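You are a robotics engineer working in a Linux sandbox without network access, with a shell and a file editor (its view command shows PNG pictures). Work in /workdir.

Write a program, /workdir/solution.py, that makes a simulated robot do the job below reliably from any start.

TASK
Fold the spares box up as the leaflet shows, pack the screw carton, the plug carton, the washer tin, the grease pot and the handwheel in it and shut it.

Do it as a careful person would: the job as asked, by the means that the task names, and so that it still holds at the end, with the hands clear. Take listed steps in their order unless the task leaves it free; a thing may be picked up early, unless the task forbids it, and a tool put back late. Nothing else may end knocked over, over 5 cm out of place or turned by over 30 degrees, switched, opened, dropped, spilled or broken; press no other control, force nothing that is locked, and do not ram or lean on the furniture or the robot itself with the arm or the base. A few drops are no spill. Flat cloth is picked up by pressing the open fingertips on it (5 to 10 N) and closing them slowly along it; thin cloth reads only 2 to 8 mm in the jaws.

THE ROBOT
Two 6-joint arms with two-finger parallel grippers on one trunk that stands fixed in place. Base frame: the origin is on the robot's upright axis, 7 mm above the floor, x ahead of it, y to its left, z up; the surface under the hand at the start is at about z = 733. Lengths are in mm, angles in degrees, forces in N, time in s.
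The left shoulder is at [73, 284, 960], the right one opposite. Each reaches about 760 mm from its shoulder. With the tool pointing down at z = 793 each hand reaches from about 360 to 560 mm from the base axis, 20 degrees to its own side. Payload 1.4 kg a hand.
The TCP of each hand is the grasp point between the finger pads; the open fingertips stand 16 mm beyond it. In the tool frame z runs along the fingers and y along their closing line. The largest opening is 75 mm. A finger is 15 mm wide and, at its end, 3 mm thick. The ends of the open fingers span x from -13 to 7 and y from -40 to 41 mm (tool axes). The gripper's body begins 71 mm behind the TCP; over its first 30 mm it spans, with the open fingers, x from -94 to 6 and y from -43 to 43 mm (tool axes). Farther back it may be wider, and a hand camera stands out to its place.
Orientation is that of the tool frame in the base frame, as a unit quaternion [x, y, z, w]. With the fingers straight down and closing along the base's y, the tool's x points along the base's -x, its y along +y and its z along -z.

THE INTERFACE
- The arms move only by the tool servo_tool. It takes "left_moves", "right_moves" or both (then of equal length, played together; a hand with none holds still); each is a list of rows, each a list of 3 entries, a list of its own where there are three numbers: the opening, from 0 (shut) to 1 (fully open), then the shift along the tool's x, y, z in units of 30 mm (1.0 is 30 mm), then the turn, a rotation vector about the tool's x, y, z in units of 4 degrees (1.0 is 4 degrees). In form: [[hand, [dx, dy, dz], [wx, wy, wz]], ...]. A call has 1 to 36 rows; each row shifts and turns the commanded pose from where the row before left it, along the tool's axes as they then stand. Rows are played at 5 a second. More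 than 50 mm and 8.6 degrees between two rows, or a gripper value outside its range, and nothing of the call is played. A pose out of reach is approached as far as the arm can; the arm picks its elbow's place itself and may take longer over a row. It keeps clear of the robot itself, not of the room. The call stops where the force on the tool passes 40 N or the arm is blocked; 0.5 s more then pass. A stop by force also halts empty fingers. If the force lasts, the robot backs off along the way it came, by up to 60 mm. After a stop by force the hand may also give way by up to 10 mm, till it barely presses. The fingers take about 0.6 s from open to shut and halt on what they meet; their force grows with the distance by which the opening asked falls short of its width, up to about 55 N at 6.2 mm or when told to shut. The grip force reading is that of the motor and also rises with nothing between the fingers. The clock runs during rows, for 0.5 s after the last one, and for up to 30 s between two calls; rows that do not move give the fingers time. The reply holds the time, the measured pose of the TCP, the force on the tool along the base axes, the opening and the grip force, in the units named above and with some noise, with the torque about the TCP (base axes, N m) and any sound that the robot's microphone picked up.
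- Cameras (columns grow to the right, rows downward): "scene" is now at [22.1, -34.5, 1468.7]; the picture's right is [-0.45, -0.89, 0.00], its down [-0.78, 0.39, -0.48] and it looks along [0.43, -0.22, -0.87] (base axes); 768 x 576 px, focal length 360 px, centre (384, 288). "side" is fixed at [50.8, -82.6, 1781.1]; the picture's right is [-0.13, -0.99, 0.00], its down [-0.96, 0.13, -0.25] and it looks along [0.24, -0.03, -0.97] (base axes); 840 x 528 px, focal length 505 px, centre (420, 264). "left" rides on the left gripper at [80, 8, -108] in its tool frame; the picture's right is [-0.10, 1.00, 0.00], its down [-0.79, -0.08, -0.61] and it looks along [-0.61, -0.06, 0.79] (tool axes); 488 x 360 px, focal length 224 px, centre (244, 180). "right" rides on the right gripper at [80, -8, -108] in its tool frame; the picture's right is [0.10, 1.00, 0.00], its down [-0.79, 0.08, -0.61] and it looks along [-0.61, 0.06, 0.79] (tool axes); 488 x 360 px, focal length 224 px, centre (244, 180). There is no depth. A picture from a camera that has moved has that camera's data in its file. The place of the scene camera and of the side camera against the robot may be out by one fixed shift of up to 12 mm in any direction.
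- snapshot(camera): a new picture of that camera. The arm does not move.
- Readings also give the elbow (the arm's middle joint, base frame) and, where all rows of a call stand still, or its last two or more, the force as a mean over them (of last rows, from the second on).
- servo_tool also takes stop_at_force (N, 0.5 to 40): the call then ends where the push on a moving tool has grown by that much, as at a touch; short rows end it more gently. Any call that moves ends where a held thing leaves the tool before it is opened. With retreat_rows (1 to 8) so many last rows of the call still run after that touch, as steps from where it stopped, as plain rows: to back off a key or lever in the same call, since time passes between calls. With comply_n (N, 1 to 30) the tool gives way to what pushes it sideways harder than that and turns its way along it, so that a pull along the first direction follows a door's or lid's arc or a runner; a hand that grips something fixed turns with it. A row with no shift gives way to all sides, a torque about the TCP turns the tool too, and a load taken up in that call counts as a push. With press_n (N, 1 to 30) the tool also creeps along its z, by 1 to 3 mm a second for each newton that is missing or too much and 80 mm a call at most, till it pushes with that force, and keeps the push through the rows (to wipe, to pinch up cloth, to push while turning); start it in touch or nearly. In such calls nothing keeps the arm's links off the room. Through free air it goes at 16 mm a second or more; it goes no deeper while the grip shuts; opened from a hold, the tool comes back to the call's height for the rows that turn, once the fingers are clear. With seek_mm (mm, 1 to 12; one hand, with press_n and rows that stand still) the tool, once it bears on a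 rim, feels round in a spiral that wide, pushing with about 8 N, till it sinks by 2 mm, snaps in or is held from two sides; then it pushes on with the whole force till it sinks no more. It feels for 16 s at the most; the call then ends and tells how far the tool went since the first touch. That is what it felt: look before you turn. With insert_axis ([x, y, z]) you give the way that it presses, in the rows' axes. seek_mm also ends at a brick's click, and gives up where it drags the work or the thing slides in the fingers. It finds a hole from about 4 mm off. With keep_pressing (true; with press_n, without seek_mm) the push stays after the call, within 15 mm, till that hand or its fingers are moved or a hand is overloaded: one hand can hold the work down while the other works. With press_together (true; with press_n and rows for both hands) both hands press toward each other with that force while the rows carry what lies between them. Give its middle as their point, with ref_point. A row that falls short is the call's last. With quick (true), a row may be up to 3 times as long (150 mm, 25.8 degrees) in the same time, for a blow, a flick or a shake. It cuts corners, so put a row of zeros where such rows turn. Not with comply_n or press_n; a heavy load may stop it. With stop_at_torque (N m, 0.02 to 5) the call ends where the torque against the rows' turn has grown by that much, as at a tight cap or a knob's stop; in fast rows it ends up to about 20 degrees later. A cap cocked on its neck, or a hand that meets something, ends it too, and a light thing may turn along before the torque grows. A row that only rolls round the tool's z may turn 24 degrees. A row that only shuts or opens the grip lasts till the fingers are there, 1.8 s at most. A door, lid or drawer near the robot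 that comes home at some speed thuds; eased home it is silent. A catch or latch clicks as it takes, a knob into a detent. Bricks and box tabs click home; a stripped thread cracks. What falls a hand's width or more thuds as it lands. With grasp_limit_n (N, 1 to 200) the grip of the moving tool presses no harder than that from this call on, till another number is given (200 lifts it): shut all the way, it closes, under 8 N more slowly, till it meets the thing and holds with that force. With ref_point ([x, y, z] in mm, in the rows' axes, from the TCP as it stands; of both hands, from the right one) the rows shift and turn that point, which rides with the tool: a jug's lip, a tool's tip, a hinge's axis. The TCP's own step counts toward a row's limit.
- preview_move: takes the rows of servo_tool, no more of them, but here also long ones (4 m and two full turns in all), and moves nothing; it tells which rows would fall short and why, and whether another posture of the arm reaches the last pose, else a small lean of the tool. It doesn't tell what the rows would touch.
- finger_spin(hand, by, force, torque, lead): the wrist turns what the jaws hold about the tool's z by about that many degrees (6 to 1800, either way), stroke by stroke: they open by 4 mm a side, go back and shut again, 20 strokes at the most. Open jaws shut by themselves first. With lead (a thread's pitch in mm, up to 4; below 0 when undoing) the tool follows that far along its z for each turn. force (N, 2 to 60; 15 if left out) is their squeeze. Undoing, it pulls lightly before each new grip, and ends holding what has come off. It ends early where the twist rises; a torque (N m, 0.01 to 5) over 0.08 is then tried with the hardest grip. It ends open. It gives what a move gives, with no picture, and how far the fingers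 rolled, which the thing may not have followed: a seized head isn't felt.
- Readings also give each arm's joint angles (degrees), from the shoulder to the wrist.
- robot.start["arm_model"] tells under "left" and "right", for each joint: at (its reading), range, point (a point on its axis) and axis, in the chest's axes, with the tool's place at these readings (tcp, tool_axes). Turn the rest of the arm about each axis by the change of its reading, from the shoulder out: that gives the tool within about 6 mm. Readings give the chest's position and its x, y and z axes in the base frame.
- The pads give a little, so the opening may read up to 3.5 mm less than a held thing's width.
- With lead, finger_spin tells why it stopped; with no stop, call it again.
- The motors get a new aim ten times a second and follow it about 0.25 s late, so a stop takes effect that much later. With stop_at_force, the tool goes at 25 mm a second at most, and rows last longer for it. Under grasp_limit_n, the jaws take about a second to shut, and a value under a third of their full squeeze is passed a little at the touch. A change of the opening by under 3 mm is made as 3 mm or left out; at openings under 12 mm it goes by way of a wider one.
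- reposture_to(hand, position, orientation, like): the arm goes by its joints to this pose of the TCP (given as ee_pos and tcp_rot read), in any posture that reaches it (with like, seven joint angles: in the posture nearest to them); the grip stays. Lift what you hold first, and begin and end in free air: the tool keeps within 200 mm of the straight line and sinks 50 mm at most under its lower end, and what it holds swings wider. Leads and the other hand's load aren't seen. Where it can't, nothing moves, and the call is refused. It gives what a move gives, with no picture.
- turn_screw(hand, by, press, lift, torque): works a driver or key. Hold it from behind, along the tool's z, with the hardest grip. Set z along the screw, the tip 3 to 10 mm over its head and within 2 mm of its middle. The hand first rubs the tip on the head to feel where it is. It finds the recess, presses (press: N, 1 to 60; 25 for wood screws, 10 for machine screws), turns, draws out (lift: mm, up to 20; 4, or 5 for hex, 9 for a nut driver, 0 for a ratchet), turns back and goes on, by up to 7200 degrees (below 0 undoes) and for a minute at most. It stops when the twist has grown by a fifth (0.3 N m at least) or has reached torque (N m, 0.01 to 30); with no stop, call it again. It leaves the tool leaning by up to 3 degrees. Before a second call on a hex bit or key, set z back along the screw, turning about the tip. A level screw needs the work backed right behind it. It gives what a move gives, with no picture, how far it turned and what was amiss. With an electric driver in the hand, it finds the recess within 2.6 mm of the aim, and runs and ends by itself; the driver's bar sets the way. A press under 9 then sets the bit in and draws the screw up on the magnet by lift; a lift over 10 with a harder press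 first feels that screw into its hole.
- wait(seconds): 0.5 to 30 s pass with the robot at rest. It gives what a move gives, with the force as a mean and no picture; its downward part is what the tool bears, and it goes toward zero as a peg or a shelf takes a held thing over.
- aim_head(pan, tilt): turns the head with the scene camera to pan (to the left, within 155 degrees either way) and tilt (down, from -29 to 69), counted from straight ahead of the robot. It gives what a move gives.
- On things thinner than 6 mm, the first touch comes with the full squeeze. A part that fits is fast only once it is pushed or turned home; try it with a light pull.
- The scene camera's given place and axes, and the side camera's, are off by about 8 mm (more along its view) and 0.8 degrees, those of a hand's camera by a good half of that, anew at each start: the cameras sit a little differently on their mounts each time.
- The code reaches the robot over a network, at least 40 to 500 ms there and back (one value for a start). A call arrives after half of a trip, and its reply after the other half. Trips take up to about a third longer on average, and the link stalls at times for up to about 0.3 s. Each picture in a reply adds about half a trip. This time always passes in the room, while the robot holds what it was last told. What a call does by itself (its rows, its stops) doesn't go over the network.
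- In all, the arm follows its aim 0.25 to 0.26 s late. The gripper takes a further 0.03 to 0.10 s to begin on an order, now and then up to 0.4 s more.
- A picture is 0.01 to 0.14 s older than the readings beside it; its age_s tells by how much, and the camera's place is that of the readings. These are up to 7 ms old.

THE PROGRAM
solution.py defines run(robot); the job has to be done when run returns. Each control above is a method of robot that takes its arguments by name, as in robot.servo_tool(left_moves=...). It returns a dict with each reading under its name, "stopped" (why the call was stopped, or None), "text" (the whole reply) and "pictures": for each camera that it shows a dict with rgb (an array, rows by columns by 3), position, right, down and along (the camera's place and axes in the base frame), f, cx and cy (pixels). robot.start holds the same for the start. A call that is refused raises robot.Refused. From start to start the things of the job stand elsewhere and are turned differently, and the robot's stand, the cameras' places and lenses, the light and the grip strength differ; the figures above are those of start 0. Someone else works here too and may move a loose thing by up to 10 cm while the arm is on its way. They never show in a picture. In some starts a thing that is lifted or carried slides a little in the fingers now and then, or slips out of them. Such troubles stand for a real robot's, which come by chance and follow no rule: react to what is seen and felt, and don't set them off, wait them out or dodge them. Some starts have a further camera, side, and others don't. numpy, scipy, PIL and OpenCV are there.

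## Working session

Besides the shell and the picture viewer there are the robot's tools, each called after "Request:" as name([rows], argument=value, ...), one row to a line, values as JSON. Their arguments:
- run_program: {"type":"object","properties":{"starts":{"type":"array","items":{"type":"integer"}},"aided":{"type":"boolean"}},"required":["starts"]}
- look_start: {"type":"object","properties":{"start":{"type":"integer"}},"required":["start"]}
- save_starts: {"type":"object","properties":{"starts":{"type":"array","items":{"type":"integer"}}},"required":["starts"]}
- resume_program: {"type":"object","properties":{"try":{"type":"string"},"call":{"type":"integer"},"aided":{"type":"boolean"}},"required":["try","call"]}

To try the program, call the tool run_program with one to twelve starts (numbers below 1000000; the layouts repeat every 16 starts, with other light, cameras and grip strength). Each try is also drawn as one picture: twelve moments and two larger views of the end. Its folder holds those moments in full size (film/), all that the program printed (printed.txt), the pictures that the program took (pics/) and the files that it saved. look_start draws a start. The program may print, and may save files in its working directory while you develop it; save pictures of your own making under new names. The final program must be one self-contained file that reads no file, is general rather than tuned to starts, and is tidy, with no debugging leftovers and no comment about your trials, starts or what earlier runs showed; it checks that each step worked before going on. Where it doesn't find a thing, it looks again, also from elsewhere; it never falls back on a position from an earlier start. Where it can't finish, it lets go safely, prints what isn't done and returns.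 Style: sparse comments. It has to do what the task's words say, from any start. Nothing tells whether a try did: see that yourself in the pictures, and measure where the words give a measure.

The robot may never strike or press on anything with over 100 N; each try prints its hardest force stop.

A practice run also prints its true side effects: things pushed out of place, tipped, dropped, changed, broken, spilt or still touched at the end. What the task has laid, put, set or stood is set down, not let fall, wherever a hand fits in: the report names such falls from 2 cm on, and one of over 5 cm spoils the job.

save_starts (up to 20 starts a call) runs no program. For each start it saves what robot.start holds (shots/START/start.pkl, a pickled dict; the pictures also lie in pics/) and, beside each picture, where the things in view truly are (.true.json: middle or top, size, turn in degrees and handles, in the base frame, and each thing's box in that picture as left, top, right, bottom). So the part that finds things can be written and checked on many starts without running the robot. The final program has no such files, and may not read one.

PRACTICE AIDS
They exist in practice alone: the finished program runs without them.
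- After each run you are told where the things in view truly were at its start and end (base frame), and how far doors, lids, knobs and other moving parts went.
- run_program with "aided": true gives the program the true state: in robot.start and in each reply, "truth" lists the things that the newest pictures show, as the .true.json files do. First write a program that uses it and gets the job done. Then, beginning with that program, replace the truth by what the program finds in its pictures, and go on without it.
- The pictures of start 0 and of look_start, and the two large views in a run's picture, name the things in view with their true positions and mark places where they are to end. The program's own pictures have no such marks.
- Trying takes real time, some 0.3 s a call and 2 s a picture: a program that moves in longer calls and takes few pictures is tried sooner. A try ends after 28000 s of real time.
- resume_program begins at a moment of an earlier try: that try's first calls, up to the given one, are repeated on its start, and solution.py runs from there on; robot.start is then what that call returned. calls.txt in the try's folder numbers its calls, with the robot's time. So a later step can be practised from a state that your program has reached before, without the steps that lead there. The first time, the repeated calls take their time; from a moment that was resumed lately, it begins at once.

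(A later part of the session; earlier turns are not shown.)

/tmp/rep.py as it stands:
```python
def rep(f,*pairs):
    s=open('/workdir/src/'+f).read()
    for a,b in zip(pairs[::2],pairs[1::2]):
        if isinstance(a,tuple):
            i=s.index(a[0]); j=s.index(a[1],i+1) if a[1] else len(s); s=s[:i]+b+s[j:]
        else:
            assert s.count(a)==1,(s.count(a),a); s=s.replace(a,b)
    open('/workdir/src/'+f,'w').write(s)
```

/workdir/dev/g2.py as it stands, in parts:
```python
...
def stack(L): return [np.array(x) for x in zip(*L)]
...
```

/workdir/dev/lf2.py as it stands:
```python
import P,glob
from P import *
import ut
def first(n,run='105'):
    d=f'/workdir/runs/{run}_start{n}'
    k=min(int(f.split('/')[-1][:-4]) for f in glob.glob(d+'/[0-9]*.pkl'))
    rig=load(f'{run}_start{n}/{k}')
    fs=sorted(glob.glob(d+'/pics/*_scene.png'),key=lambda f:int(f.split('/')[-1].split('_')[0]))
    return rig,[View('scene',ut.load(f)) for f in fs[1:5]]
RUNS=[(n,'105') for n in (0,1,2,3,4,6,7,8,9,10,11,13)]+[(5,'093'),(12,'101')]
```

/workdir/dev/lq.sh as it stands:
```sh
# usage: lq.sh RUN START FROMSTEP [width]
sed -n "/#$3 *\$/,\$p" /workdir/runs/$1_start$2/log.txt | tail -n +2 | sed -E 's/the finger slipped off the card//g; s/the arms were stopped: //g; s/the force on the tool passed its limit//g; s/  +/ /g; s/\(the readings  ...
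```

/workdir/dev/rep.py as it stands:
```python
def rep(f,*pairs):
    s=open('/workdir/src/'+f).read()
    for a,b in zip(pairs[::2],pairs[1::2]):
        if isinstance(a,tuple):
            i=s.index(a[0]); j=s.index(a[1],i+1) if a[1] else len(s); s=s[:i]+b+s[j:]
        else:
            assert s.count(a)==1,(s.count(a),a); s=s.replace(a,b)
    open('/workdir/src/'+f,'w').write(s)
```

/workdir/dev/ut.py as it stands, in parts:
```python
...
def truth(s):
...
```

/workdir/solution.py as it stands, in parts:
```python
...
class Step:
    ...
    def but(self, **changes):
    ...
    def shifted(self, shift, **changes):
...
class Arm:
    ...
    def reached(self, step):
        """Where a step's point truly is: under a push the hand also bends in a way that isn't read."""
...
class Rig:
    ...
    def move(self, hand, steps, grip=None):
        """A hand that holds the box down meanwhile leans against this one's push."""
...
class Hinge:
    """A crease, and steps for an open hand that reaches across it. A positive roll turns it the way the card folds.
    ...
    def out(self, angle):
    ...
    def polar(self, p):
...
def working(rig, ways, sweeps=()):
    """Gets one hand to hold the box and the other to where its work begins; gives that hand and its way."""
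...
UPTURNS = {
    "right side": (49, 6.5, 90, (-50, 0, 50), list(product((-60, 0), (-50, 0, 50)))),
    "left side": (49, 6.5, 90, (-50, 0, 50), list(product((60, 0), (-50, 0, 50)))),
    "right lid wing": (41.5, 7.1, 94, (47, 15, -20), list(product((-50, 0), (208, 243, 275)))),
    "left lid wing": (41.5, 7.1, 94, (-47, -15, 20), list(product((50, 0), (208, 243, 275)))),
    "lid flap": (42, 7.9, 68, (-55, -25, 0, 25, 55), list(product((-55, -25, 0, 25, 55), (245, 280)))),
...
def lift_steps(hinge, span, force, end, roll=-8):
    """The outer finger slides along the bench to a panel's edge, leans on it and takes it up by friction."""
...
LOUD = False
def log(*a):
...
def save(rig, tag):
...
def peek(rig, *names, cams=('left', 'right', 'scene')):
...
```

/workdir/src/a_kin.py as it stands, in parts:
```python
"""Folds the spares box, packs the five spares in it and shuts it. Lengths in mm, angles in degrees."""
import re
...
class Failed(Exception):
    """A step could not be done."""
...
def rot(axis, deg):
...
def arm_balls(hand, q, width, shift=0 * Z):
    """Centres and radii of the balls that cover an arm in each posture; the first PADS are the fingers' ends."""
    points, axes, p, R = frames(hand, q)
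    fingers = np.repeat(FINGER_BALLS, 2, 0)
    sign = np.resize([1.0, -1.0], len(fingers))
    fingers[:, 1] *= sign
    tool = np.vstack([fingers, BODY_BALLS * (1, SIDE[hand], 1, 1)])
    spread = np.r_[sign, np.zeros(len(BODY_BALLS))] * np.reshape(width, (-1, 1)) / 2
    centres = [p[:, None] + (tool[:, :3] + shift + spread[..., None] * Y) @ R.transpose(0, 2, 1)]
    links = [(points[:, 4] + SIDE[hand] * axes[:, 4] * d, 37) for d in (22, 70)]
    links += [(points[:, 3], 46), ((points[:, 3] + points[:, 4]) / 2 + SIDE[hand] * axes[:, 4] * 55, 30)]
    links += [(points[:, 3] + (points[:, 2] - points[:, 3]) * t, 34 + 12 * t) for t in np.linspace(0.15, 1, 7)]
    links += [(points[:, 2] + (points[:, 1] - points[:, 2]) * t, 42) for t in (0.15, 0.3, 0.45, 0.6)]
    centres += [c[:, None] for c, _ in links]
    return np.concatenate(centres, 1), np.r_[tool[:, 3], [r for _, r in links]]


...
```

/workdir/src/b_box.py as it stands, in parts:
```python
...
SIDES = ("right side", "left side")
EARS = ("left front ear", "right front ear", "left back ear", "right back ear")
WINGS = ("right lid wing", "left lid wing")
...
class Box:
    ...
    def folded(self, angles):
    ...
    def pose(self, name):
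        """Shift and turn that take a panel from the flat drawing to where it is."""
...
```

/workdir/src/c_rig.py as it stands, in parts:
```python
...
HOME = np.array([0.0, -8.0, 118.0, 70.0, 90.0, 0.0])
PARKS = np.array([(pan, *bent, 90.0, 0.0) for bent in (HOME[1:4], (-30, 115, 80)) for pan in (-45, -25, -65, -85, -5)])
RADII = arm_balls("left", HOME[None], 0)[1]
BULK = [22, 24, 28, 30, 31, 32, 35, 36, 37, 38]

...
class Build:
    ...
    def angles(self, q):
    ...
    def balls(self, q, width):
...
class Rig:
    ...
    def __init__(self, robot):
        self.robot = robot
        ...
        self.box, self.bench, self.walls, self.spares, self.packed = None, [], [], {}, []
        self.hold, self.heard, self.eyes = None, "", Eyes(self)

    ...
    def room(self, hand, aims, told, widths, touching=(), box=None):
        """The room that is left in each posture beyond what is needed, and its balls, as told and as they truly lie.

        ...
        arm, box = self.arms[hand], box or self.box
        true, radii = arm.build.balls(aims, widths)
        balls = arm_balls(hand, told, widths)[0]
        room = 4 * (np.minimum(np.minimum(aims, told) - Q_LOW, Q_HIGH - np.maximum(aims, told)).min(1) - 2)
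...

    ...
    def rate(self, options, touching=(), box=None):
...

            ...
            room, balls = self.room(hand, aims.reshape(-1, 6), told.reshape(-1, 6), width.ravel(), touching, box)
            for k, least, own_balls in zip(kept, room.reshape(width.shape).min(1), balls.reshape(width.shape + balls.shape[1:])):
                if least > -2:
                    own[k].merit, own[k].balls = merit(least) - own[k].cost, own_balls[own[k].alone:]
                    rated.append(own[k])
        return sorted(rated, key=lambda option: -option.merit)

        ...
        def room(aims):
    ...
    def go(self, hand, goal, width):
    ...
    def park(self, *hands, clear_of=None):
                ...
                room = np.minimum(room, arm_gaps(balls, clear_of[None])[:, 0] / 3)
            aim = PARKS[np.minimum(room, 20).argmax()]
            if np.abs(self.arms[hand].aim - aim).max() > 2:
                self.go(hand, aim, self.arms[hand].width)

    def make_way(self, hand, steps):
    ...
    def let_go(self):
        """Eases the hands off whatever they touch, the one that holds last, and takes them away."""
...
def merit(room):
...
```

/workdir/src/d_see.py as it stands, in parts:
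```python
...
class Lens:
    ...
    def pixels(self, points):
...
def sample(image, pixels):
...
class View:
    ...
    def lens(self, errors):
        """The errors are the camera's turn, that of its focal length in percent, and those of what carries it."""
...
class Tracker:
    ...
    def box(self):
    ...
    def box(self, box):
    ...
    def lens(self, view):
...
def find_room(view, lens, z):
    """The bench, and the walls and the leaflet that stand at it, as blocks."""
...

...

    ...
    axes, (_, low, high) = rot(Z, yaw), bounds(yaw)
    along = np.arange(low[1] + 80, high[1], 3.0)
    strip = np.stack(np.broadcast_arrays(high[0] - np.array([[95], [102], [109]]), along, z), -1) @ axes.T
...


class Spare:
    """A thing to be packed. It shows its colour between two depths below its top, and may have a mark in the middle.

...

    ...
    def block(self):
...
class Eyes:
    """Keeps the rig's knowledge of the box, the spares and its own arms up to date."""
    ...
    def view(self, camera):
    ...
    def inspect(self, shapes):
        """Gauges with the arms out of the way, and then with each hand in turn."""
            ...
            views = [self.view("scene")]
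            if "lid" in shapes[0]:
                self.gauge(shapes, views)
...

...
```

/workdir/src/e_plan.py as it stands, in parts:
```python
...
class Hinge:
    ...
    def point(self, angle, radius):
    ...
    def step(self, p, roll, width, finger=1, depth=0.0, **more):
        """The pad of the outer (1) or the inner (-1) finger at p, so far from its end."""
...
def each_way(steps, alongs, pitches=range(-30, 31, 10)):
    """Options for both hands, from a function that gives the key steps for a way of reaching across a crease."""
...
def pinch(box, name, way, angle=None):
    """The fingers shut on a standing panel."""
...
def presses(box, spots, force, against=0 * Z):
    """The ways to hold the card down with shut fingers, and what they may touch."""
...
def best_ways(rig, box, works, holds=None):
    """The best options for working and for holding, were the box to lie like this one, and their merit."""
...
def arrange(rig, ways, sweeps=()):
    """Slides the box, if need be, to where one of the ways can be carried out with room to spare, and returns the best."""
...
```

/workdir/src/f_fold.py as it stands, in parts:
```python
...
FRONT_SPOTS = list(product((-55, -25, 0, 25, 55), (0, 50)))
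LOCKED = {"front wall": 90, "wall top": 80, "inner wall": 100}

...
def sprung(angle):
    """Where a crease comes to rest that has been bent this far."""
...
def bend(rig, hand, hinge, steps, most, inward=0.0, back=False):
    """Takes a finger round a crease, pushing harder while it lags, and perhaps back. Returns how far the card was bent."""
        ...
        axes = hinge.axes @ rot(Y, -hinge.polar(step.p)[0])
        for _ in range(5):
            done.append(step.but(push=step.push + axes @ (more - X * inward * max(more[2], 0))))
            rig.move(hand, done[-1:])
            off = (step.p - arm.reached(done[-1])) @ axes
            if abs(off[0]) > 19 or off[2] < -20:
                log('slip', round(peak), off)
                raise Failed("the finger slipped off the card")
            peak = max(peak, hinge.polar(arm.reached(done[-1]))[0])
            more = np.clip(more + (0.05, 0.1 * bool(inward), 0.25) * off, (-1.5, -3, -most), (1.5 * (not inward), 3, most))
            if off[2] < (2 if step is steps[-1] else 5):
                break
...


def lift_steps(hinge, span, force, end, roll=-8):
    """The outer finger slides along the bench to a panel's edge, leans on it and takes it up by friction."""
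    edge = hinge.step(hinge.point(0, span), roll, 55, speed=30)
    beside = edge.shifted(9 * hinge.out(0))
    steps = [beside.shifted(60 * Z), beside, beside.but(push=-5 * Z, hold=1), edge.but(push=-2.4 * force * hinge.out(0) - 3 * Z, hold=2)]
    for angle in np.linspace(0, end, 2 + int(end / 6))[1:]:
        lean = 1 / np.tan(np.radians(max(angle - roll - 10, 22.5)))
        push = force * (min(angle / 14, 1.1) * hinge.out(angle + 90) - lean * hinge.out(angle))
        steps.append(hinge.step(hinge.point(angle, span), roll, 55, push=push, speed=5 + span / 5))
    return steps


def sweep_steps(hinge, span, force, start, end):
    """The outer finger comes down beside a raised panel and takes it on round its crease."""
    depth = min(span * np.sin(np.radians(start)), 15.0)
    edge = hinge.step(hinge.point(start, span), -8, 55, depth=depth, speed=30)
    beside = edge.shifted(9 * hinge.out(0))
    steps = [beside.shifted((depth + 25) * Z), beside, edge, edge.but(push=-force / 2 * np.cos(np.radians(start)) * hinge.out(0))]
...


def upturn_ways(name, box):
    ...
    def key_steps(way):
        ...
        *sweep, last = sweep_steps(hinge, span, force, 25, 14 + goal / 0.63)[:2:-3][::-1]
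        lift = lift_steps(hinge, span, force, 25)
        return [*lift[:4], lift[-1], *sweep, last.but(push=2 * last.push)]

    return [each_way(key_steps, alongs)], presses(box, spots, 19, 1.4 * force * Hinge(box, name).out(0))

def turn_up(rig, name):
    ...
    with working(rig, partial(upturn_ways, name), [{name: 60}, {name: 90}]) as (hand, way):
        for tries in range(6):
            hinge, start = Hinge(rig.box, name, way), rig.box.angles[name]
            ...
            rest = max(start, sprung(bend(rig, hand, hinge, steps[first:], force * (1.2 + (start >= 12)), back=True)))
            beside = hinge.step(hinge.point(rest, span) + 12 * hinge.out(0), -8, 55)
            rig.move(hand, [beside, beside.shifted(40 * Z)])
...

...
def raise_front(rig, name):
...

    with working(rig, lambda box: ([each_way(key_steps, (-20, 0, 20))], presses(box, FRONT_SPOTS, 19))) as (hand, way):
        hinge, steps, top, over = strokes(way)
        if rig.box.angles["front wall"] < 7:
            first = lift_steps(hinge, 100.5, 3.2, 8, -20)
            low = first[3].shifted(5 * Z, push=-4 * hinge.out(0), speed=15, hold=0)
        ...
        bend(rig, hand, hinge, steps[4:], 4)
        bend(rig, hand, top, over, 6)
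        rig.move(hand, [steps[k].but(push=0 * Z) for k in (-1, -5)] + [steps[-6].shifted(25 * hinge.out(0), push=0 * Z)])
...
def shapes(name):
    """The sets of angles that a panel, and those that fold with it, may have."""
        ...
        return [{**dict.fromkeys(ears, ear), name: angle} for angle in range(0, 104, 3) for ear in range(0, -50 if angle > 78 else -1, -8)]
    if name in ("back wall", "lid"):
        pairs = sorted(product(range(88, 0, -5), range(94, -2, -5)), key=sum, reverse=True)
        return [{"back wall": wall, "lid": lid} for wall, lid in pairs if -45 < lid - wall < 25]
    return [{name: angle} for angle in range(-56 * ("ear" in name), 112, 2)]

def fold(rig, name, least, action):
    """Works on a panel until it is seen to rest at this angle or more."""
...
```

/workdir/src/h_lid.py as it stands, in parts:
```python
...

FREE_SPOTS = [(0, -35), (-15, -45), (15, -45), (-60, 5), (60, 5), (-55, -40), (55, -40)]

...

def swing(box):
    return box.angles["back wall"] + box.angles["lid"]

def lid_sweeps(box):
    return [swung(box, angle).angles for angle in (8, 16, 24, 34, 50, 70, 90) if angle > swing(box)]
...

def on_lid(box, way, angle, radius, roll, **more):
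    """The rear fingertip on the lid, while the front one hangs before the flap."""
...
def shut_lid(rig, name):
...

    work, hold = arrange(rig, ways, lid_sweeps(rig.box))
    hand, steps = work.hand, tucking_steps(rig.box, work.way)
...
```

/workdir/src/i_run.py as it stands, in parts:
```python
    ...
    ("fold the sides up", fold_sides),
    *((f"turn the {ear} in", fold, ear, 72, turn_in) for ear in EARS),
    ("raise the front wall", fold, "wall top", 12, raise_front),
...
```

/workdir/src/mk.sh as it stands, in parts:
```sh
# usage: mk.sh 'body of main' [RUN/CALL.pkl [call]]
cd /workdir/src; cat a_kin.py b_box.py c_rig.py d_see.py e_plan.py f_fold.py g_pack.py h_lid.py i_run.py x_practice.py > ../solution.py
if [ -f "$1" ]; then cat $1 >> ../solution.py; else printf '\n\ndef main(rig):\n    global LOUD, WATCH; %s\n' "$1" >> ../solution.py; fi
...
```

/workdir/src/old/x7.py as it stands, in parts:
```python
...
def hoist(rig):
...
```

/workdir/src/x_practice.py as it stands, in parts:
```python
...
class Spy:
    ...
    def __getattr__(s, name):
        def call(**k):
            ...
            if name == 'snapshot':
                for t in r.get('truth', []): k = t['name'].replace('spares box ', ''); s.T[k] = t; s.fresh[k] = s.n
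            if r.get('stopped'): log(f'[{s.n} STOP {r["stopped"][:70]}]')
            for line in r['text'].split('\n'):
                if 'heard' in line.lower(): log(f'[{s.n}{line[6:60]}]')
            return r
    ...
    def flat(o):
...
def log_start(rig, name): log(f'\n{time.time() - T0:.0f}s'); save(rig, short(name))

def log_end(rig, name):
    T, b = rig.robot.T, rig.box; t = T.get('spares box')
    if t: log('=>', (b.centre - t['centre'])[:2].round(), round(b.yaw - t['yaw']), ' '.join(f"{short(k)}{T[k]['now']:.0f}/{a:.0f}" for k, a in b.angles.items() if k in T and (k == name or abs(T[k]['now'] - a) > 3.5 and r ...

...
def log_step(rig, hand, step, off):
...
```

```bash
cd /workdir/dev; cp -r ../src/*.py ../src/old/ 2>/dev/null; mkdir -p ../src/old/r105; cp ../src/*.py ../src/old/r105/; python3 - <<'E'
from rep import rep
rep('a_kin.py',"""    links += [(points[:, 3] + (points[:, 2] - points[:, 3]) * t, 34 + 12 * t) for t in np.linspace(0.15, 1, 7)]
""","""    fore = points[:, 2] - points[:, 3]
    links += [(points[:, 3] + fore * t + np.cross(axes[:, 1], fore) * min(0.4 * t, 0.15), 36 + 10 * t) for t in np.linspace(0.15, 1, 7)]
""")
rep('c_rig.py',"RADII = arm_balls(\"left\", HOME[None], 0)[1]\n","# The robot keeps the other arm farther from an elbow than its true shape calls for.\nRADII = arm_balls(\"left\", HOME[None], 0)[1] + np.r_[np.zeros(44), 14, 14, 42, np.zeros(4)]\n",
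"balls = arm_balls(hand, told, widths)[0]","balls = arm_balls(hand, told, np.max(widths))[0]",
"self.hold, self.heard, self.eyes = None, \"\", Eyes(self)","self.hold, self.heard, self.mishaps, self.eyes = None, \"\", [], Eyes(self)",
"""            for k, least, own_balls in zip(kept, room.reshape(width.shape).min(1), balls.reshape(width.shape + balls.shape[1:])):
                if least > -2:
                    own[k].merit, own[k].balls = merit(least) - own[k].cost, own_balls[own[k].alone:]
""","""            merits = merit(room.reshape(width.shape).min(1))
            for mishap in self.mishaps:
                merits -= 8 * np.exp(-np.linalg.norm(aims - mishap[hand], axis=2).min(1) / 20)
            for k, value, own_balls in zip(kept, merits, balls.reshape(width.shape + balls.shape[1:])):
                if value > -np.inf:
                    own[k].merit, own[k].balls = value - own[k].cost, own_balls[own[k].alone:]
""",
"""            aim = PARKS[np.minimum(room, 20).argmax()]
            if np.abs(self.arms[hand].aim - aim).max() > 2:
                self.go(hand, aim, self.arms[hand].width)
""","""            for aim in PARKS[np.argsort(-np.minimum(room, 20), kind="stable")[:3]]:
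                with suppress(Failed):
                    if np.abs(self.arms[hand].aim - aim).max() > 2:
                        self.go(hand, aim, self.arms[hand].width)
                    break
""")
rep('d_see.py',("    along = np.arange(low[1] + 80","class Spare"),"""    strip = np.stack(np.broadcast_arrays(high[0] - np.arange(100.0, 145)[:, None], np.arange(low[1], high[1]), z), -1)
    bare, pale, card = (sample(np.float32(mask), lens.pixels(strip @ axes.T)) for mask in (view.green, view.pale, view.card))
    paper = np.convolve((pale + card - 3 * bare)[:9].mean(0), np.ones(420), "valid")
    edge = np.argmax(paper - np.arange(len(paper)) / 5)
    foot = strip[0, edge] - X * np.clip(pale[:, edge + 20:edge + 70].sum(0).mean(), 15, 35)
    return [block(0 * Z, axes, low - 40 * Z, high + 300 * Y)], [
        block(0 * Z, axes, (high[0], -2e3, 0), (2e3, 2e3, 2e3)), block(0 * Z, axes, (-500, low[1], 0), (2e3, -2e3, 2e3)),
        block(axes @ foot, axes @ rot(Y, 22.2), 0 * Z, (50, 435, 319))]


""")
from lf2 import *
for n,r in RUNS:
    rig,vs=first(n,r); T=truth(n); off=rig.box.centre-T['spares box']['centre']; print(n,end=' ')
    for v in vs[0],vs[3]:
        b,w=find_room(v,rig.eyes.tracker.lens(v),rig.box.centre[2]); m,A,h=w[2]; B=b[0][1]; f=(m+A@(h*(-1,-1,-1)))@B
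        print((f-(b[0][0]@B+b[0][2]*(1,-1,1)))[:2].round(), (f-(np.array(T['leaflet']['centre'])+off)@B+(60.5,210,0))[:2].round() if 'leaflet' in T else '',end=' | ')
    print()
E
```

```text
0 [-117.  656.]  | [-121.  383.]  | 
1 [-115.  415.] [15. 10.] | [-131.  402.] [-1. -5.] | 
2 [-120.  391.]  | [-120.  391.]  | 
3 [-115.  394.]  | [-123.  387.]  | 
4 [-115.  396.]  | [-121.  385.]  | 
6 [-115.  397.]  | [-120.  388.]  | 
7 [-119.  424.] [-2. 37.] | [-120.  389.] [-1.  0.] | 
8 [-126.  521.] [  3. 118.] | [-126.  397.] [ 2. -6.] | 
9 [-122.  551.] [  2. 134.] | [-126.  410.] [-5. -7.] | 
10 [-115.  470.] [-1. 86.] | [-118.  384.] [-10.  -5.] | 
11 [-115.  384.] [ 5. -4.] | [-123.  382.] [-1. -6.] | 
13 [-115.  371.] [ 12. -26.] | [-135.  390.] [-8. -7.] | 
5 [-122.  387.] [ 1. -4.] | [-120.  384.] [-1. -4.] | 
12 [-122.  383.] [36.  9.] | [-121.  383.] [37.  9.] | 
```

```bash
cd /workdir/dev; sh lq.sh 105 7 0 200 | head -3; cat > /tmp/m.py <<'E'

def main(rig):
    global LOUD; LOUD = True
    name = 'left side'; span, force, goal = UPTURNS[name][:3]
    with working(rig, partial(upturn_ways, name), [{name: 60}, {name: 90}]) as (hand, way):
        save(rig, 'ready'); arm = rig.arms[hand]
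        hinge = Hinge(rig.box, name, way)
        for end in (4, 8, 11):
            steps = lift_steps(hinge, span, force, end)
            rig.move(hand, steps[:4]); log('\n', end, peek(rig, name))
            for st in steps[4:]:
                rig.move(hand, [st.but(push=st.push + (steps[3].push - st.push) @ hinge.out(0) * hinge.out(0))]); log(peek(rig, name), round(hinge.polar(arm.reached(st))[0]))
            low = steps[3].shifted(2 * Z, push=-6 * hinge.out(0), speed=10, hold=0)
            rig.move(hand, [low]); log('low', peek(rig, name))
            rig.move(hand, [low.shifted(10 * hinge.out(0), push=0 * Z)]); log('free', peek(rig, name)); rig.robot.wait(seconds=5); log(peek(rig, name))
E
cd ../src; sh mk.sh /tmp/m.py 105_start7/$(ls ../runs/105_start7 | grep -E '^[0-9]+.pkl' | sort -n | head -1 | cut -d. -f1); tail -1 ../solution.py
```

```text
<ls@49> plan-28 r (50, 1, -20) 60,-50 slip 19 [ 70.1 -5.8 -89.9] FAILED g 0/2/2,0/0/-0,4/2/2 => [ 6 -3] 0 ls4/2 
<ls@77> plan-29 r (50, 1, -20) 60,-50 slip 0 [ 83.6 -7.6 -105.6] FAILED g 0/11/11,0/-1/-1,43/40/41 => [ 7 -3] 1 ls43/41 lbe0/11 
<ls@104> plan-35 r (50, 1, -20) 60,-50 peak143,14N g 0/-13/-13,-18/-18/-18,88/87/87 peak144,11N g 0/-20/-20,-20/-20/-21,89/88/88 g -22/-17/-18,-20/-20/-21,89/88/89 => [ 6 -4] 1 ls89/89 
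FIRST_CALL = 49
```

Request:
resume_program(try="105_start7", call=49, aided=true)

```text
start 7: the program ran to its end; ended at 173 s after 47 calls; force stops 0; side effects: none; picture: runs/107_start7/film.png
truly, at the start (base frame, mm): spares box middle [331.0, 212.0, 738.0], turned 42.0 degrees; screw carton middle [481.0, -110.0, 748.0], turned 104.0 degrees; spares box inside top [330.0, 214.0, 740.0], turned 42.0 degrees; plug carton middle [554.0, -15.0, 748.0], turned 109.0 degrees; washer tin middle [599.0, 65.0, 747.0], turned 40.0 degrees; grease pot middle [653.0, -22.0, 749.0], turned -37.0 degrees; handwheel middle [611.0, -132.0, 749.0], turned 81.0 degrees; spares box back wall middle [253.0, 298.0, 738.0], turned to -0.0 degrees (shut 90.0, open 0.0); spares box front wall middle [410.0, 126.0, 738.0], turned to -0.0 degrees (shut 90.0, open 0.0); spares box left front ear middle [317.0, 41.0, 738.0], turned to -0.0 degrees (shut 90.0, open 0.0); spares box right side middle [425.0, 297.0, 738.0], turned to 0.0 degrees (shut 90.0, open 0.0); spares box left side middle [238.0, 127.0, 738.0], turned to 0.0 degrees (shut 90.0, open 0.0); leaflet middle [434.0, 435.0, 884.0], turned -44.0 degrees; spares box wall top middle [429.0, 106.0, 738.0], turned to -0.0 degrees (shut 90.0, open 0.0); spares box right back ear middle [346.0, 383.0, 738.0], turned to 0.0 degrees (shut 90.0, open 0.0); spares box right front ear middle [504.0, 210.0, 738.0], turned to -0.0 degrees (shut 90.0, open 0.0)
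truly, at the end (base frame, mm): spares box middle [333.0, 212.0, 739.0], turned 42.0 degrees; screw carton middle [481.0, -110.0, 748.0], turned 104.0 degrees; spares box inside top [332.0, 214.0, 740.0], turned 42.0 degrees; plug carton middle [554.0, -15.0, 748.0], turned 109.0 degrees; washer tin middle [599.0, 65.0, 747.0], turned 40.0 degrees; grease pot middle [653.0, -22.0, 749.0], turned -37.0 degrees; handwheel middle [611.0, -132.0, 749.0], turned 81.0 degrees; spares box right side middle [426.0, 298.0, 739.0], turned to 0.0 degrees (shut 90.0, open 0.0); spares box front wall middle [411.0, 127.0, 739.0], turned to 0.0 degrees (shut 90.0, open 0.0); spares box right front ear middle [505.0, 211.0, 739.0], turned to 0.0 degrees (shut 90.0, open 0.0); spares box back wall middle [254.0, 298.0, 738.0], turned to -0.0 degrees (shut 90.0, open 0.0); spares box right back ear middle [348.0, 383.0, 739.0], turned to 0.0 degrees (shut 90.0, open 0.0); spares box wall top middle [430.0, 106.0, 739.0], turned to -0.0 degrees (shut 90.0, open 0.0); leaflet middle [434.0, 435.0, 884.0], turned -44.0 degrees; spares box inner wall middle [449.0, 86.0, 739.0], turned to -0.0 degrees (shut 90.0, open 0.0); spares box left side middle [240.0, 127.0, 739.0], turned to 1.4 degrees (shut 90.0, open 0.0)
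truly, parts that move: spares box back wall turns from 90 (shut) to 0 (open) degrees: -0 at the start, -0 to -0 on the way, -0 at the end; spares box front wall turns from 90 (shut) to 0 (open) degrees: -0 at the start, -0 to -0 on the way, 0 at the end; spares box left front ear turns from 90 (shut) to 0 (open) degrees: -0 at the start, -0 to -0 on the way, 0 at the end; spares box right side turns from 90 (shut) to 0 (open) degrees: 0 at the start, 0 to 0 on the way, 0 at the end; spares box left side turns from 90 (shut) to 0 (open) degrees: 0 at the start, 0 to 9 on the way, 1.4 at the end; spares box wall top turns from 90 (shut) to 0 (open) degrees: -0 at the start, -0 to -0 on the way, -0 at the end; spares box right back ear turns from 90 (shut) to 0 (open) degrees: 0 at the start, 0 to 0 on the way, 0 at the end; spares box right front ear turns from 90 (shut) to 0 (open) degrees: -0 at the start, -0 to -0 on the way, 0 at the end
plan-28 r (50, 1, -20) 60,-50 <ready@60> 
 4 [-0.0] [2.2] 3 low [2.9] free [1.3] [1.3] 
 8 [0.9] [1.0] 0 [3.2] 3 low [3.2] free [1.2] [1.2] 
 11 [0.8] [4.4] 4 [9.0] 9 low [3.2] free [1.4] [1.4]
```

```bash
cd /workdir/dev; cat > /tmp/m.py <<'E'

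def main(rig):
    global LOUD; LOUD = True
    name = 'left side'; span, force, goal = UPTURNS[name][:3]
    with working(rig, partial(upturn_ways, name), [{name: 60}, {name: 90}]) as (hand, way):
        arm = rig.arms[hand]
        hinge = Hinge(rig.box, name, way); out = hinge.out(0)
        for twist, roll, lean in ((10, -8, 9), (0, -8, 9), (-10, -8, 9), (10, -12, 9), (10, -4, 9), (20, -8, 9)):
            def at(angle, **k):
                s = hinge.step(hinge.point(angle, span), roll, 55, **k)
                corner = s.R @ (s.at * X)
                return s.but(R=rot(Z, twist * np.sign(np.cross(Z, corner) @ -out)) @ s.R)
            edge = at(0, speed=30); beside = edge.shifted(9 * out)
            rig.move(hand, [beside.shifted(30 * Z), beside, beside.but(push=-5 * Z, hold=1), edge.but(push=-11 * out - 3 * Z, hold=2), at(6, push=-11 * out + 3 * Z, speed=12, hold=1), at(2, push=-6 * out, speed=12), beside])
            log('\n', twist, roll, peek(rig, name))
            rig.move(hand, [beside.but(push=-5 * Z, hold=1), edge.but(push=-lean * out - 3 * Z, hold=2)])
            log(peek(rig, name))
            for up in (1, 3, 4, 5, 6):
                st = at(up * 2, push=-lean * out + up * Z, speed=12)
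                rig.move(hand, [st]); a = peek(rig, name)[0]; log(a, np.round(hinge.polar(arm.reached(st))))
                if a is None or a > 10.5 or hinge.polar(arm.reached(st))[1] < span - 15 or hinge.polar(arm.reached(st))[0] > 25: break
            rig.move(hand, [at(8, push=-5 * out), beside.shifted(4 * Z)])
E
cd ../src; sh mk.sh /tmp/m.py 105_start7/49
```

```text
(no output)
```

Request:
resume_program(try="105_start7", call=49, aided=true)

```text
start 7: the program ran to its end; ended at 205 s after 85 calls; force stops 0; side effects: none; picture: runs/108_start7/film.png
truly, at the start (base frame, mm): spares box middle [331.0, 212.0, 738.0], turned 42.0 degrees; screw carton middle [481.0, -110.0, 748.0], turned 104.0 degrees; spares box inside top [330.0, 214.0, 740.0], turned 42.0 degrees; plug carton middle [554.0, -15.0, 748.0], turned 109.0 degrees; washer tin middle [599.0, 65.0, 747.0], turned 40.0 degrees; grease pot middle [653.0, -22.0, 749.0], turned -37.0 degrees; handwheel middle [611.0, -132.0, 749.0], turned 81.0 degrees; spares box back wall middle [253.0, 298.0, 738.0], turned to -0.0 degrees (shut 90.0, open 0.0); spares box front wall middle [410.0, 126.0, 738.0], turned to -0.0 degrees (shut 90.0, open 0.0); spares box left front ear middle [317.0, 41.0, 738.0], turned to -0.0 degrees (shut 90.0, open 0.0); spares box right side middle [425.0, 297.0, 738.0], turned to 0.0 degrees (shut 90.0, open 0.0); spares box left side middle [238.0, 127.0, 738.0], turned to 0.0 degrees (shut 90.0, open 0.0); leaflet middle [434.0, 435.0, 884.0], turned -44.0 degrees; spares box wall top middle [429.0, 106.0, 738.0], turned to -0.0 degrees (shut 90.0, open 0.0); spares box right back ear middle [346.0, 383.0, 738.0], turned to 0.0 degrees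 (shut 90.0, open 0.0); spares box right front ear middle [504.0, 210.0, 738.0], turned to -0.0 degrees (shut 90.0, open 0.0)
truly, at the end (base frame, mm): spares box middle [335.0, 214.0, 739.0], turned 43.0 degrees; screw carton middle [481.0, -110.0, 748.0], turned 104.0 degrees; spares box inside top [333.0, 215.0, 740.0], turned 43.0 degrees; plug carton middle [554.0, -15.0, 748.0], turned 109.0 degrees; washer tin middle [599.0, 65.0, 747.0], turned 40.0 degrees; grease pot middle [653.0, -22.0, 749.0], turned -37.0 degrees; handwheel middle [611.0, -132.0, 749.0], turned 81.0 degrees; spares box right side middle [427.0, 299.0, 739.0], turned to 0.0 degrees (shut 90.0, open 0.0); spares box front wall middle [413.0, 128.0, 739.0], turned to 0.0 degrees (shut 90.0, open 0.0); spares box right front ear middle [507.0, 213.0, 739.0], turned to 0.0 degrees (shut 90.0, open 0.0); spares box back wall middle [256.0, 299.0, 738.0], turned to -0.0 degrees (shut 90.0, open 0.0); spares box right back ear middle [349.0, 384.0, 739.0], turned to 0.0 degrees (shut 90.0, open 0.0); spares box wall top middle [432.0, 108.0, 739.0], turned to -0.0 degrees (shut 90.0, open 0.0); spares box inner wall middle [451.0, 87.0, 739.0], turned to -0.0 degrees (shut 90.0, open 0.0); leaflet middle [434.0, 435.0, 884.0], turned -44.0 degrees; spares box left side middle [242.0, 128.0, 739.0], turned to 0.1 degrees (shut 90.0, open 0.0)
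truly, parts that move: spares box back wall turns from 90 (shut) to 0 (open) degrees: -0 at the start, -0 to -0 on the way, -0 at the end; spares box front wall turns from 90 (shut) to 0 (open) degrees: -0 at the start, -0 to -0 on the way, 0 at the end; spares box left front ear turns from 90 (shut) to 0 (open) degrees: -0 at the start, -0 to -0 on the way, 0 at the end; spares box right side turns from 90 (shut) to 0 (open) degrees: 0 at the start, 0 to 0 on the way, 0 at the end; spares box left side turns from 90 (shut) to 0 (open) degrees: 0 at the start, 0 to 13.7 on the way, 0.1 at the end; spares box wall top turns from 90 (shut) to 0 (open) degrees: -0 at the start, -0 to -0 on the way, -0 at the end; spares box right back ear turns from 90 (shut) to 0 (open) degrees: 0 at the start, 0 to 0 on the way, 0 at the end; spares box right front ear turns from 90 (shut) to 0 (open) degrees: -0 at the start, -0 to -0 on the way, 0 at the end
plan-28 r (50, 1, -20) 60,-50 
 10 -8 [1.2] [1.0] 2.1 [ 1. 48.] 6.2 [ 5. 48.] 9.8 [ 9. 48.] 0.1 [111.  44.] 
 0 -8 [1.3] [1.2] 1.3 [ 0. 48.] 5.3 [ 4. 47.] 9.1 [ 8. 47.] 12.6 [12. 47.] 
 -10 -8 [-0.0] [-0.0] -0.0 [126.  30.] 
 10 -12 [0.4] [0.4] 1.1 [ 1. 47.] 6.3 [ 6. 47.] 9.8 [10. 47.] -0.0 [118.  58.] 
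 10 -4 [1.0] [0.8] 0.9 [-0. 46.] 7.0 [ 6. 45.] 10.1 [10. 46.] -0.0 [114.  46.] 
 20 -8 [0.9] [0.7] 1.3 [ 1. 45.] 5.8 [ 4. 45.] 10.5 [10. 45.] 13.7 [14. 45.]
```

```bash
cd /workdir/dev; for s in 2 3 4 6 7 9 10 11 13; do sh lq.sh 105 $s 1 900 | grep -E "<(lfe|rfe|lbe|rbe|wt|iw)@" | sed -E 's/\[[0-9]+ STOP[^]]*left the tool[^]]*\]//g; s/  +/ /g' | awk -v s=$s '($0~/FAILED/ || $0~/<rfe/ || (s==2 && $0~/<wt/)){print s, $0}' | cut -c1-230; done | head -34
```

```text
2 <rfe@321> plan-41 l (-5, -1, -30) -55,-165 slip 50 [22.3 0.3 2.3] FAILED g 1/2/1 => [-1 -1] 0 lbe-11/-7 rfe1/1 
2 <rfe@360> plan-42 l (-5, -1, -30) -55,-165 slip 55 [24 -0.4 3.6] FAILED g 8/9/9 => [-1 -1] 0 lbe-11/-7 rfe8/9 
2 <rfe@405> plan-36 l (-5, -1, -20) -55,-165 peak162,-0N g 77/78/78 => [-1 -0] 0 lbe-11/-7 rfe77/78 #3 
2 <wt@551> plan-17 r (0, 1, 10) 25,50 peak98,-3N slip 0 [-19.3 0.5 -28.8] FAILED g 15/13/13,-0/4/4,0/1/1 => [-1 -1] 0 wt-0/4 ls84/88 lbe85/80 rs83/88 
2 <wt@595> plan-16 r (-20, 1, 10) 25,50 slip 59 [ -0.8 -0.6 -22.6] FAILED g 35/35/35,1/-2/-1,1/1/2 => [-2 -1] 0 wt1/-1 ls81/88 lbe85/80 rs80/88 
2 <wt@626> plan-17 r (-20, 1, 10) 25,50 peak98,1N peak63,0N g 43/45/47,19/7/6,0/4/6 => [-3 -0] 0 fw43/47 wt19/6 iw0/6 ls78/89 lbe85/80 rs79/87 
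2 <wt@667> plan-16 r (0, 1, 10) 25,50 peak99,-2N peak64,1N g 42/48/47,22/9/9,-0/5/6 => [-2 -1] 0 fw42/47 wt22/9 iw-0/6 ls81/89 lbe85/80 rs81/87 
2 <wt@706> plan-15 r (0, 1, 10) 25,50 peak98,-2N peak62,2N g 42/45/44,22/23/23,3/-1/-2 => [-2 0] 0 wt22/23 iw3/-2 ls81/89 lbe85/80 rs81/85 #6 
3 <rfe@357> plan-20 l (-5, -1, -10) -55,-165 slip 69 [19.2 -1.8 -0.9] FAILED g 13/11/11 => [ 4 -2] 0 ls86/90 rfe13/11 
3 <rfe@392> plan-19 l (-15, -1, -10) -55,-165 peak159,0N g 81/82/82 => [ 4 -3] 0 rfe81/82 #3 
3 <iw@584> plan-20 r (-20, 1, 20) -25,50 plan-4 l (0, -1, -10) plan-5 l (0, 1, 0) plan-20 r (-20, 1, 20) -25,50 [631 STOP stopped in row 1 (left hand): a] [] FAILED stopped in row 1 (left hand): at 40 N Dr Dl g 52/51/52,56/77/76,3
4 <rfe@371> place -51->-41 320,100,69 slid l 8 8 plan-39 l (-5, -1, -20) -55,-165 slip 53 [25.2 -0.9 3.3] FAILED g 4/2/2 => [-3 -1] 0 rfe4/2 
4 <rfe@423> plan-26 l (-5, -1, 0) -55,-165 peak159,-0N g 80/81/81 => [-3 0] 0 rfe80/81 #3 
6 <rfe@352> plan-34 l (-5, -1, -20) -55,-165 slip 54 [19.2 -1.6 7 ] FAILED g 9/8/8 => [-1 1] 0 rfe9/8 
6 <rfe@393> plan-29 l (-5, -1, -20) -55,-165 peak159,-0N g 83/83/83 => [-0 1] 0 rfe83/83 #3 
6 <iw@598> plan-34 r (-20, 1, 20) 55,50 plan-4 l (0, -1, -10) plan-5 l (0, 1, 0) plan-33 r (-20, 1, 20) 55,50 FAILED the inner wall does not go down Dr Dl g 52/52/52,56/75/75,27/12/12 => [-1 2] -1 wt56/75 iw27/12 lfe88/82 lbe82/79
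7 <rfe@320> plan-29 l (-5, -1, -10) -55,-165 peak158,1N g 77/79/79 => [ 8 -2] 1 rfe77/79 #3 
7 <wt@483> place -150->-41 300,180,62 slid l 1 1 plan-35 r (-20, 1, 30) 25,50 peak98,-4N slip 0 [ -5.9 13 -40.5] FAILED g 3/5/5,-0/2/2,0/-4/-4 => [ 7 -2] 0 wt-0/2 iw0/-4 
9 <rfe@325> plan-44 l (-5, -1, -20) -55,-165 peak162,0N g 83/84/84 => [-6 0] 0 rfe83/84 #3 
10 <rfe@337> plan-43 l (-5, -1, -20) -55,-165 peak162,0N g 79/80/80 => [-4 2] 0 lbe-12/2 rfe79/80 #3 
10 <lbe@377> place -150->-73 460,60,63 aside plug carton lookl 2 held lift 5.0 aside washer tin lookr 1 held lift 6.0 slid r 2 2 plan-29 r (-15, -1, -10) 55,116 slip 4 [ 26.8 3.8 -13 ] FAILED g -9/-9/-9 => [-4 2] 0 lfe76/81 lbe-9/
11 <rfe@283> place -150->-34 360,20,48 slid l 5 5 plan-34 l (-5, -1, -20) -55,-165 slip 65 [20.5 -2 3.3] FAILED g 14/14/14 => [-4 -1] 0 ls83/90 rfe14/14 
11 <rfe@331> plan-32 l (-15, -1, -20) -55,-165 peak161,0N g 79/81/81 => [-5 -1] 0 ls83/90 rfe79/81 #3 
13 <rfe@355> plan-39 l (-5, -1, -30) -55,-165 [362 STOP stopped in row 11 (left hand): ] [] FAILED stopped in row 11 (left hand): at 78 N Dl Dr g -1/-2/-1 => [-2 -1] 0 rfe-1/-1 
13 <rfe@378> plan-37 l (-5, -1, -30) -55,-165 [390 STOP stopped in row 5 (left hand): a] [] FAILED stopped in row 5 (left hand): at 40 N Dl Dr g -1/-1/-1 => [-2 -1] 0 rfe-1/-1 
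13 <rfe@406> plan-38 l (-5, -1, -30) -55,-165 [413 STOP stopped in row 14 (left hand): ] [] FAILED stopped in row 14 (left hand): at 49 N Dl Dr g -1/-2/-1 => [-2 -1] 0 rfe-1/-1 
13 <rfe@429> plan-37 l (-5, -1, -30) -55,-165 slip 0 [ -2 -9 -20.3] FAILED g -5/-7/-7 => [-2 -0] 0 rfe-5/-7 
13 <rfe@458> plan-38 l (-5, -1, -30) -55,-165 slip 0 [ -1.9 -10.5 -23.4] FAILED g -1/-2/-1 => [-2 -0] 0 rfe-1/-1 
13 <rfe@487> plan-37 l (-5, -1, -30) -55,-165 [494 STOP stopped in row 12 (left hand): ] [] FAILED stopped in row 12 (left hand): at 40 N Dl Dr g -1/-3/-3 => [-2 -0] 0 rfe-1/-3 <err@510> ERR Failed('the right front ear could not b
```

```bash
cd /workdir/dev; python3 - <<'E'
from rep import rep
rep('f_fold.py',
"            more = np.clip(more + (0.05, 0.1 * bool(inward), 0.25) * off, (-1.5, -3, -most), (1.5 * (not inward), 3, most))\n",
"""            log_step(rig, hand, done[-1], off @ rig.box.axes.T)
            off[0] -= np.clip(off[0], 0, 10 * inward)
            more = np.clip(more + (0.07, 0.1 * bool(inward), 0.25) * off, (-1.5, -3, -most), (2.5, 3, most))
""",
("def lift_steps(","def sweep_steps"),'''def lift_steps(hinge, span, force, end, roll=-8):
    """The outer finger slides along the bench, its lowest corner first, and takes a panel's edge up by friction.

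    A first small lift leaves the edge just high enough for that corner to get under it."""
    def edge(angle, lean=0.0, lift=0.0, speed=5 + span / 5, **more):
        step = hinge.step(hinge.point(angle, span), roll, 55, push=lift * Z - lean * hinge.out(0), speed=speed, **more)
        return step.but(R=rot(Z, -np.sign(hinge.pitch) * np.interp(angle, (25, 50), (11, 0))) @ step.R)

    beside, full = edge(0, speed=30).shifted(9 * hinge.out(0)), 1.5 * force + 3
    touch = [beside, beside.but(push=-5 * Z, hold=1), edge(0, full, -3, 30, hold=2)]
    steps = [beside.shifted(60 * Z), *touch, edge(7, full, 3, hold=1), edge(3, full / 2), *touch]
    for angle in np.arange(6, end + 1, 6):
        steps.append(edge(angle, full * np.interp(angle, (24, 38), (1, 0.45)), force * np.interp(angle, (0, 14, 24, 38), (0, 0.55, 0.35, 0.1))))
    return steps


''',
"""        lift = lift_steps(hinge, span, force, 25)
        return [*lift[:4], lift[-1], *sweep, last.but(push=2 * last.push)]

    return [each_way(key_steps, alongs)], presses(box, spots, 19, 1.4 * force * Hinge(box, name).out(0))""",
"""        lift = lift_steps(hinge, span, force, 24)
        return [*lift[:4], lift[-1], *sweep, last.but(push=2 * last.push)]

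    return [each_way(key_steps, alongs, ON_CORNER)], presses(box, spots, 19, 1.2 * force * Hinge(box, name).out(0))""",
("        for tries in range(6):","            beside = hinge.step(hinge.point(rest"),
"""        for _ in range(5):
            hinge, start = Hinge(rig.box, name, way), rig.box.angles[name]
            steps, first = (sweep_steps(hinge, span, force, start, beyond), 4) if start >= 12 else (lift_steps(hinge, span, force, 48), 10)
            rig.move(hand, steps[:first])
            rest = max(start, sprung(bend(rig, hand, hinge, steps[first:], force * (2.2 if start >= 12 else 0.6), back=True)))
""",
"LOCKED = {","ON_CORNER = (-30, -20, -9, 9, 20, 30)\nLOCKED = {",
"each_way(key_steps, (-20, 0, 20))]","each_way(key_steps, (-20, 0, 20), ON_CORNER)]",
("""        if rig.box.angles["front wall"] < 7:
            first""","        bend(rig, hand, top"),"""        first = 9 if rig.box.angles["front wall"] < 7 else 4
        rig.move(hand, steps[:first])
        bend(rig, hand, hinge, steps[first:], 4)
""",
"""    if name in ("back wall", "lid"):
        pairs = sorted(product(range(88, 0, -5), range(94, -2, -5)), key=sum, reverse=True)
        return [{"back wall": wall, "lid": lid} for wall, lid in pairs if -45 < lid - wall < 25]""",
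"""    if name == "back wall":
        pairs = sorted(product(range(88, 0, -5), range(94, -2, -5)), key=sum, reverse=True)
        return [{"back wall": wall, "lid": lid} for wall, lid in pairs if abs(lid - wall) < 40]""",
("def fold(rig",None),'''def fold(rig, action, least, *names):
    """Works on creases until they are seen to rest at this angle or more, taken together."""
    def angle():
        return sum(map(rig.box.angles.get, names))

    trouble = "it springs back"
    for _ in range(7):
        before = angle()
        log_start(rig, names[0])
        try:
            action(rig, names[0])
        except Failed as failure:
            log('FAILED', failure)
            trouble = failure
            rig.mishaps.append({hand: arm.aim for hand, arm in rig.arms.items()})
            rig.let_go()
        rig.eyes.inspect(shapes(names[0]))
        log_end(rig, *names)
        if angle() >= min(least, before + 10):
            rig.mishaps.clear()
        if angle() >= least:
            return
    raise Failed(f"the {names[-1]} could not be folded: {trouble}")


def fold_sides(rig):
    for name in sorted(SIDES, key=lambda name: -best_ways(rig, rig.box, *upturn_ways(name, rig.box))[2]):
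        fold(rig, turn_up, 84, name)
''')
rep('d_see.py','if "lid" in shapes[0]:','if "back wall" in shapes[0]:')
rep('i_run.py',('    *((f"turn the','\n]\n'),'''    *((f"turn the {ear} in", fold, turn_in, 72, ear) for ear in EARS),
    ("raise the front wall", fold, raise_front, 11, "wall top", "inner wall"),
    ("lock the front wall", fold, lock_front, 165, "wall top", "inner wall"),
    ("pack the spares", pack_all),
    ("fold the lid flap", fold, turn_up, 58, "lid flap"),
    *((f"fold the {wing}", fold, turn_up, 85, wing) for wing in WINGS),
    ("crease the lid", fold, hoist, 5, "lid"),
    ("raise the back wall", fold, hoist, 36, "back wall", "lid"),
    ("shut the lid", fold, shut_lid, 177, "back wall", "lid"),''')
rep('h_lid.py',("FREE_SPOTS","def swing"),'''# For the lid's two creases: the angle to bend each to, the angles to leave them at, and where to hold the box down.
HOISTS = {
    "lid": (50, {"lid": 12}, [(x, 118) for x in (-60, -25, 0, 25, 60)]),
    "back wall": (68, {"back wall": 30, "lid": 22}, [(0, -10), (0, 10), (-60, 10), (60, 10), (-25, 74), (33, 74)]),
}


def swung(box, angle):
    """The box with its lid so far from flat."""
    wall = min(box.angles["back wall"] + 0.58 * (angle - swing(box)), 88)
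    return box.folded({"back wall": wall, "lid": angle - wall})


''',
("def lid_sweeps","def on_lid"),'''def hoist(rig, name):
    """Pulls the lid up by its flap till a crease has given, and lowers it to where it rests."""
    peak, rest, spots = HOISTS[name]
    start = {"back wall": 0, name: rig.box.angles[name]}
    sweeps = [{**start, name: angle} for angle in np.linspace(start[name], peak, 7)]

    def held(way, angles, upright=84):
        box = rig.box.folded(angles)
        pull = np.interp(box.angles["back wall"], (30, 68), (0, 4)) * box.pose("lid")[1][:, 1]
        return pinch(box, "lid flap", way, upright - swing(box)).but(push=pull, speed=50)

    def steps(way, stride=1):
        first, *up = (held(way, angles) for angles in sweeps[::stride])
        last = held(way, rest, 94)
        a, b = pinch(rig.box.folded(start), "lid flap", way).but(R=first.R, width=44), last.but(width=40, hold=3)
        return [a.shifted(55 * Z), a, first.but(hold=6), *up, up[-1].but(hold=3), last, b, b.shifted(55 * Z, hold=0)]

    def ways(box):
        return [each_way(partial(steps, stride=3), (-40, 0, 40))], (*presses(box.folded(start), spots, 19), sweeps[-1])

    with working(rig, ways, sweeps) as (hand, way):
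        for step in steps(way):
            rig.move(hand, [step], 25)
            log_step(rig, hand, step, step.p - rig.arms[hand].reached(step))
        rig.box = rig.box.folded({**start, **rest, "lid flap": 55})


''',
"work, hold = arrange(rig, ways, lid_sweeps(rig.box))","work, hold = arrange(rig, ways, [swung(rig.box, angle).angles for angle in np.arange(swing(rig.box), 90, 10)])")
rep('x_practice.py',"def log_end(rig, name):","def log_end(rig, *names):","(k == name or","(k in names or",
"s.T[k] = t; s.fresh[k] = s.n","s.T[k] = t; s.fresh[k] = s.n\n                if 'leaflet' in s.T:\n                    c = np.array(s.T['leaflet']['centre']); d = np.linalg.norm(c - s.__dict__.setdefault('leaf', c))\n                    if d > 2: log(f'[{s.n} LEAFLET {d:.0f}]'); s.leaf = c")
E
cd ../src; sh mk.sh 'LOUD=True; WATCH=("back wall","lid","lid flap"); job(rig, 11)' 105_start1/1008
```

```text
(no output)
```

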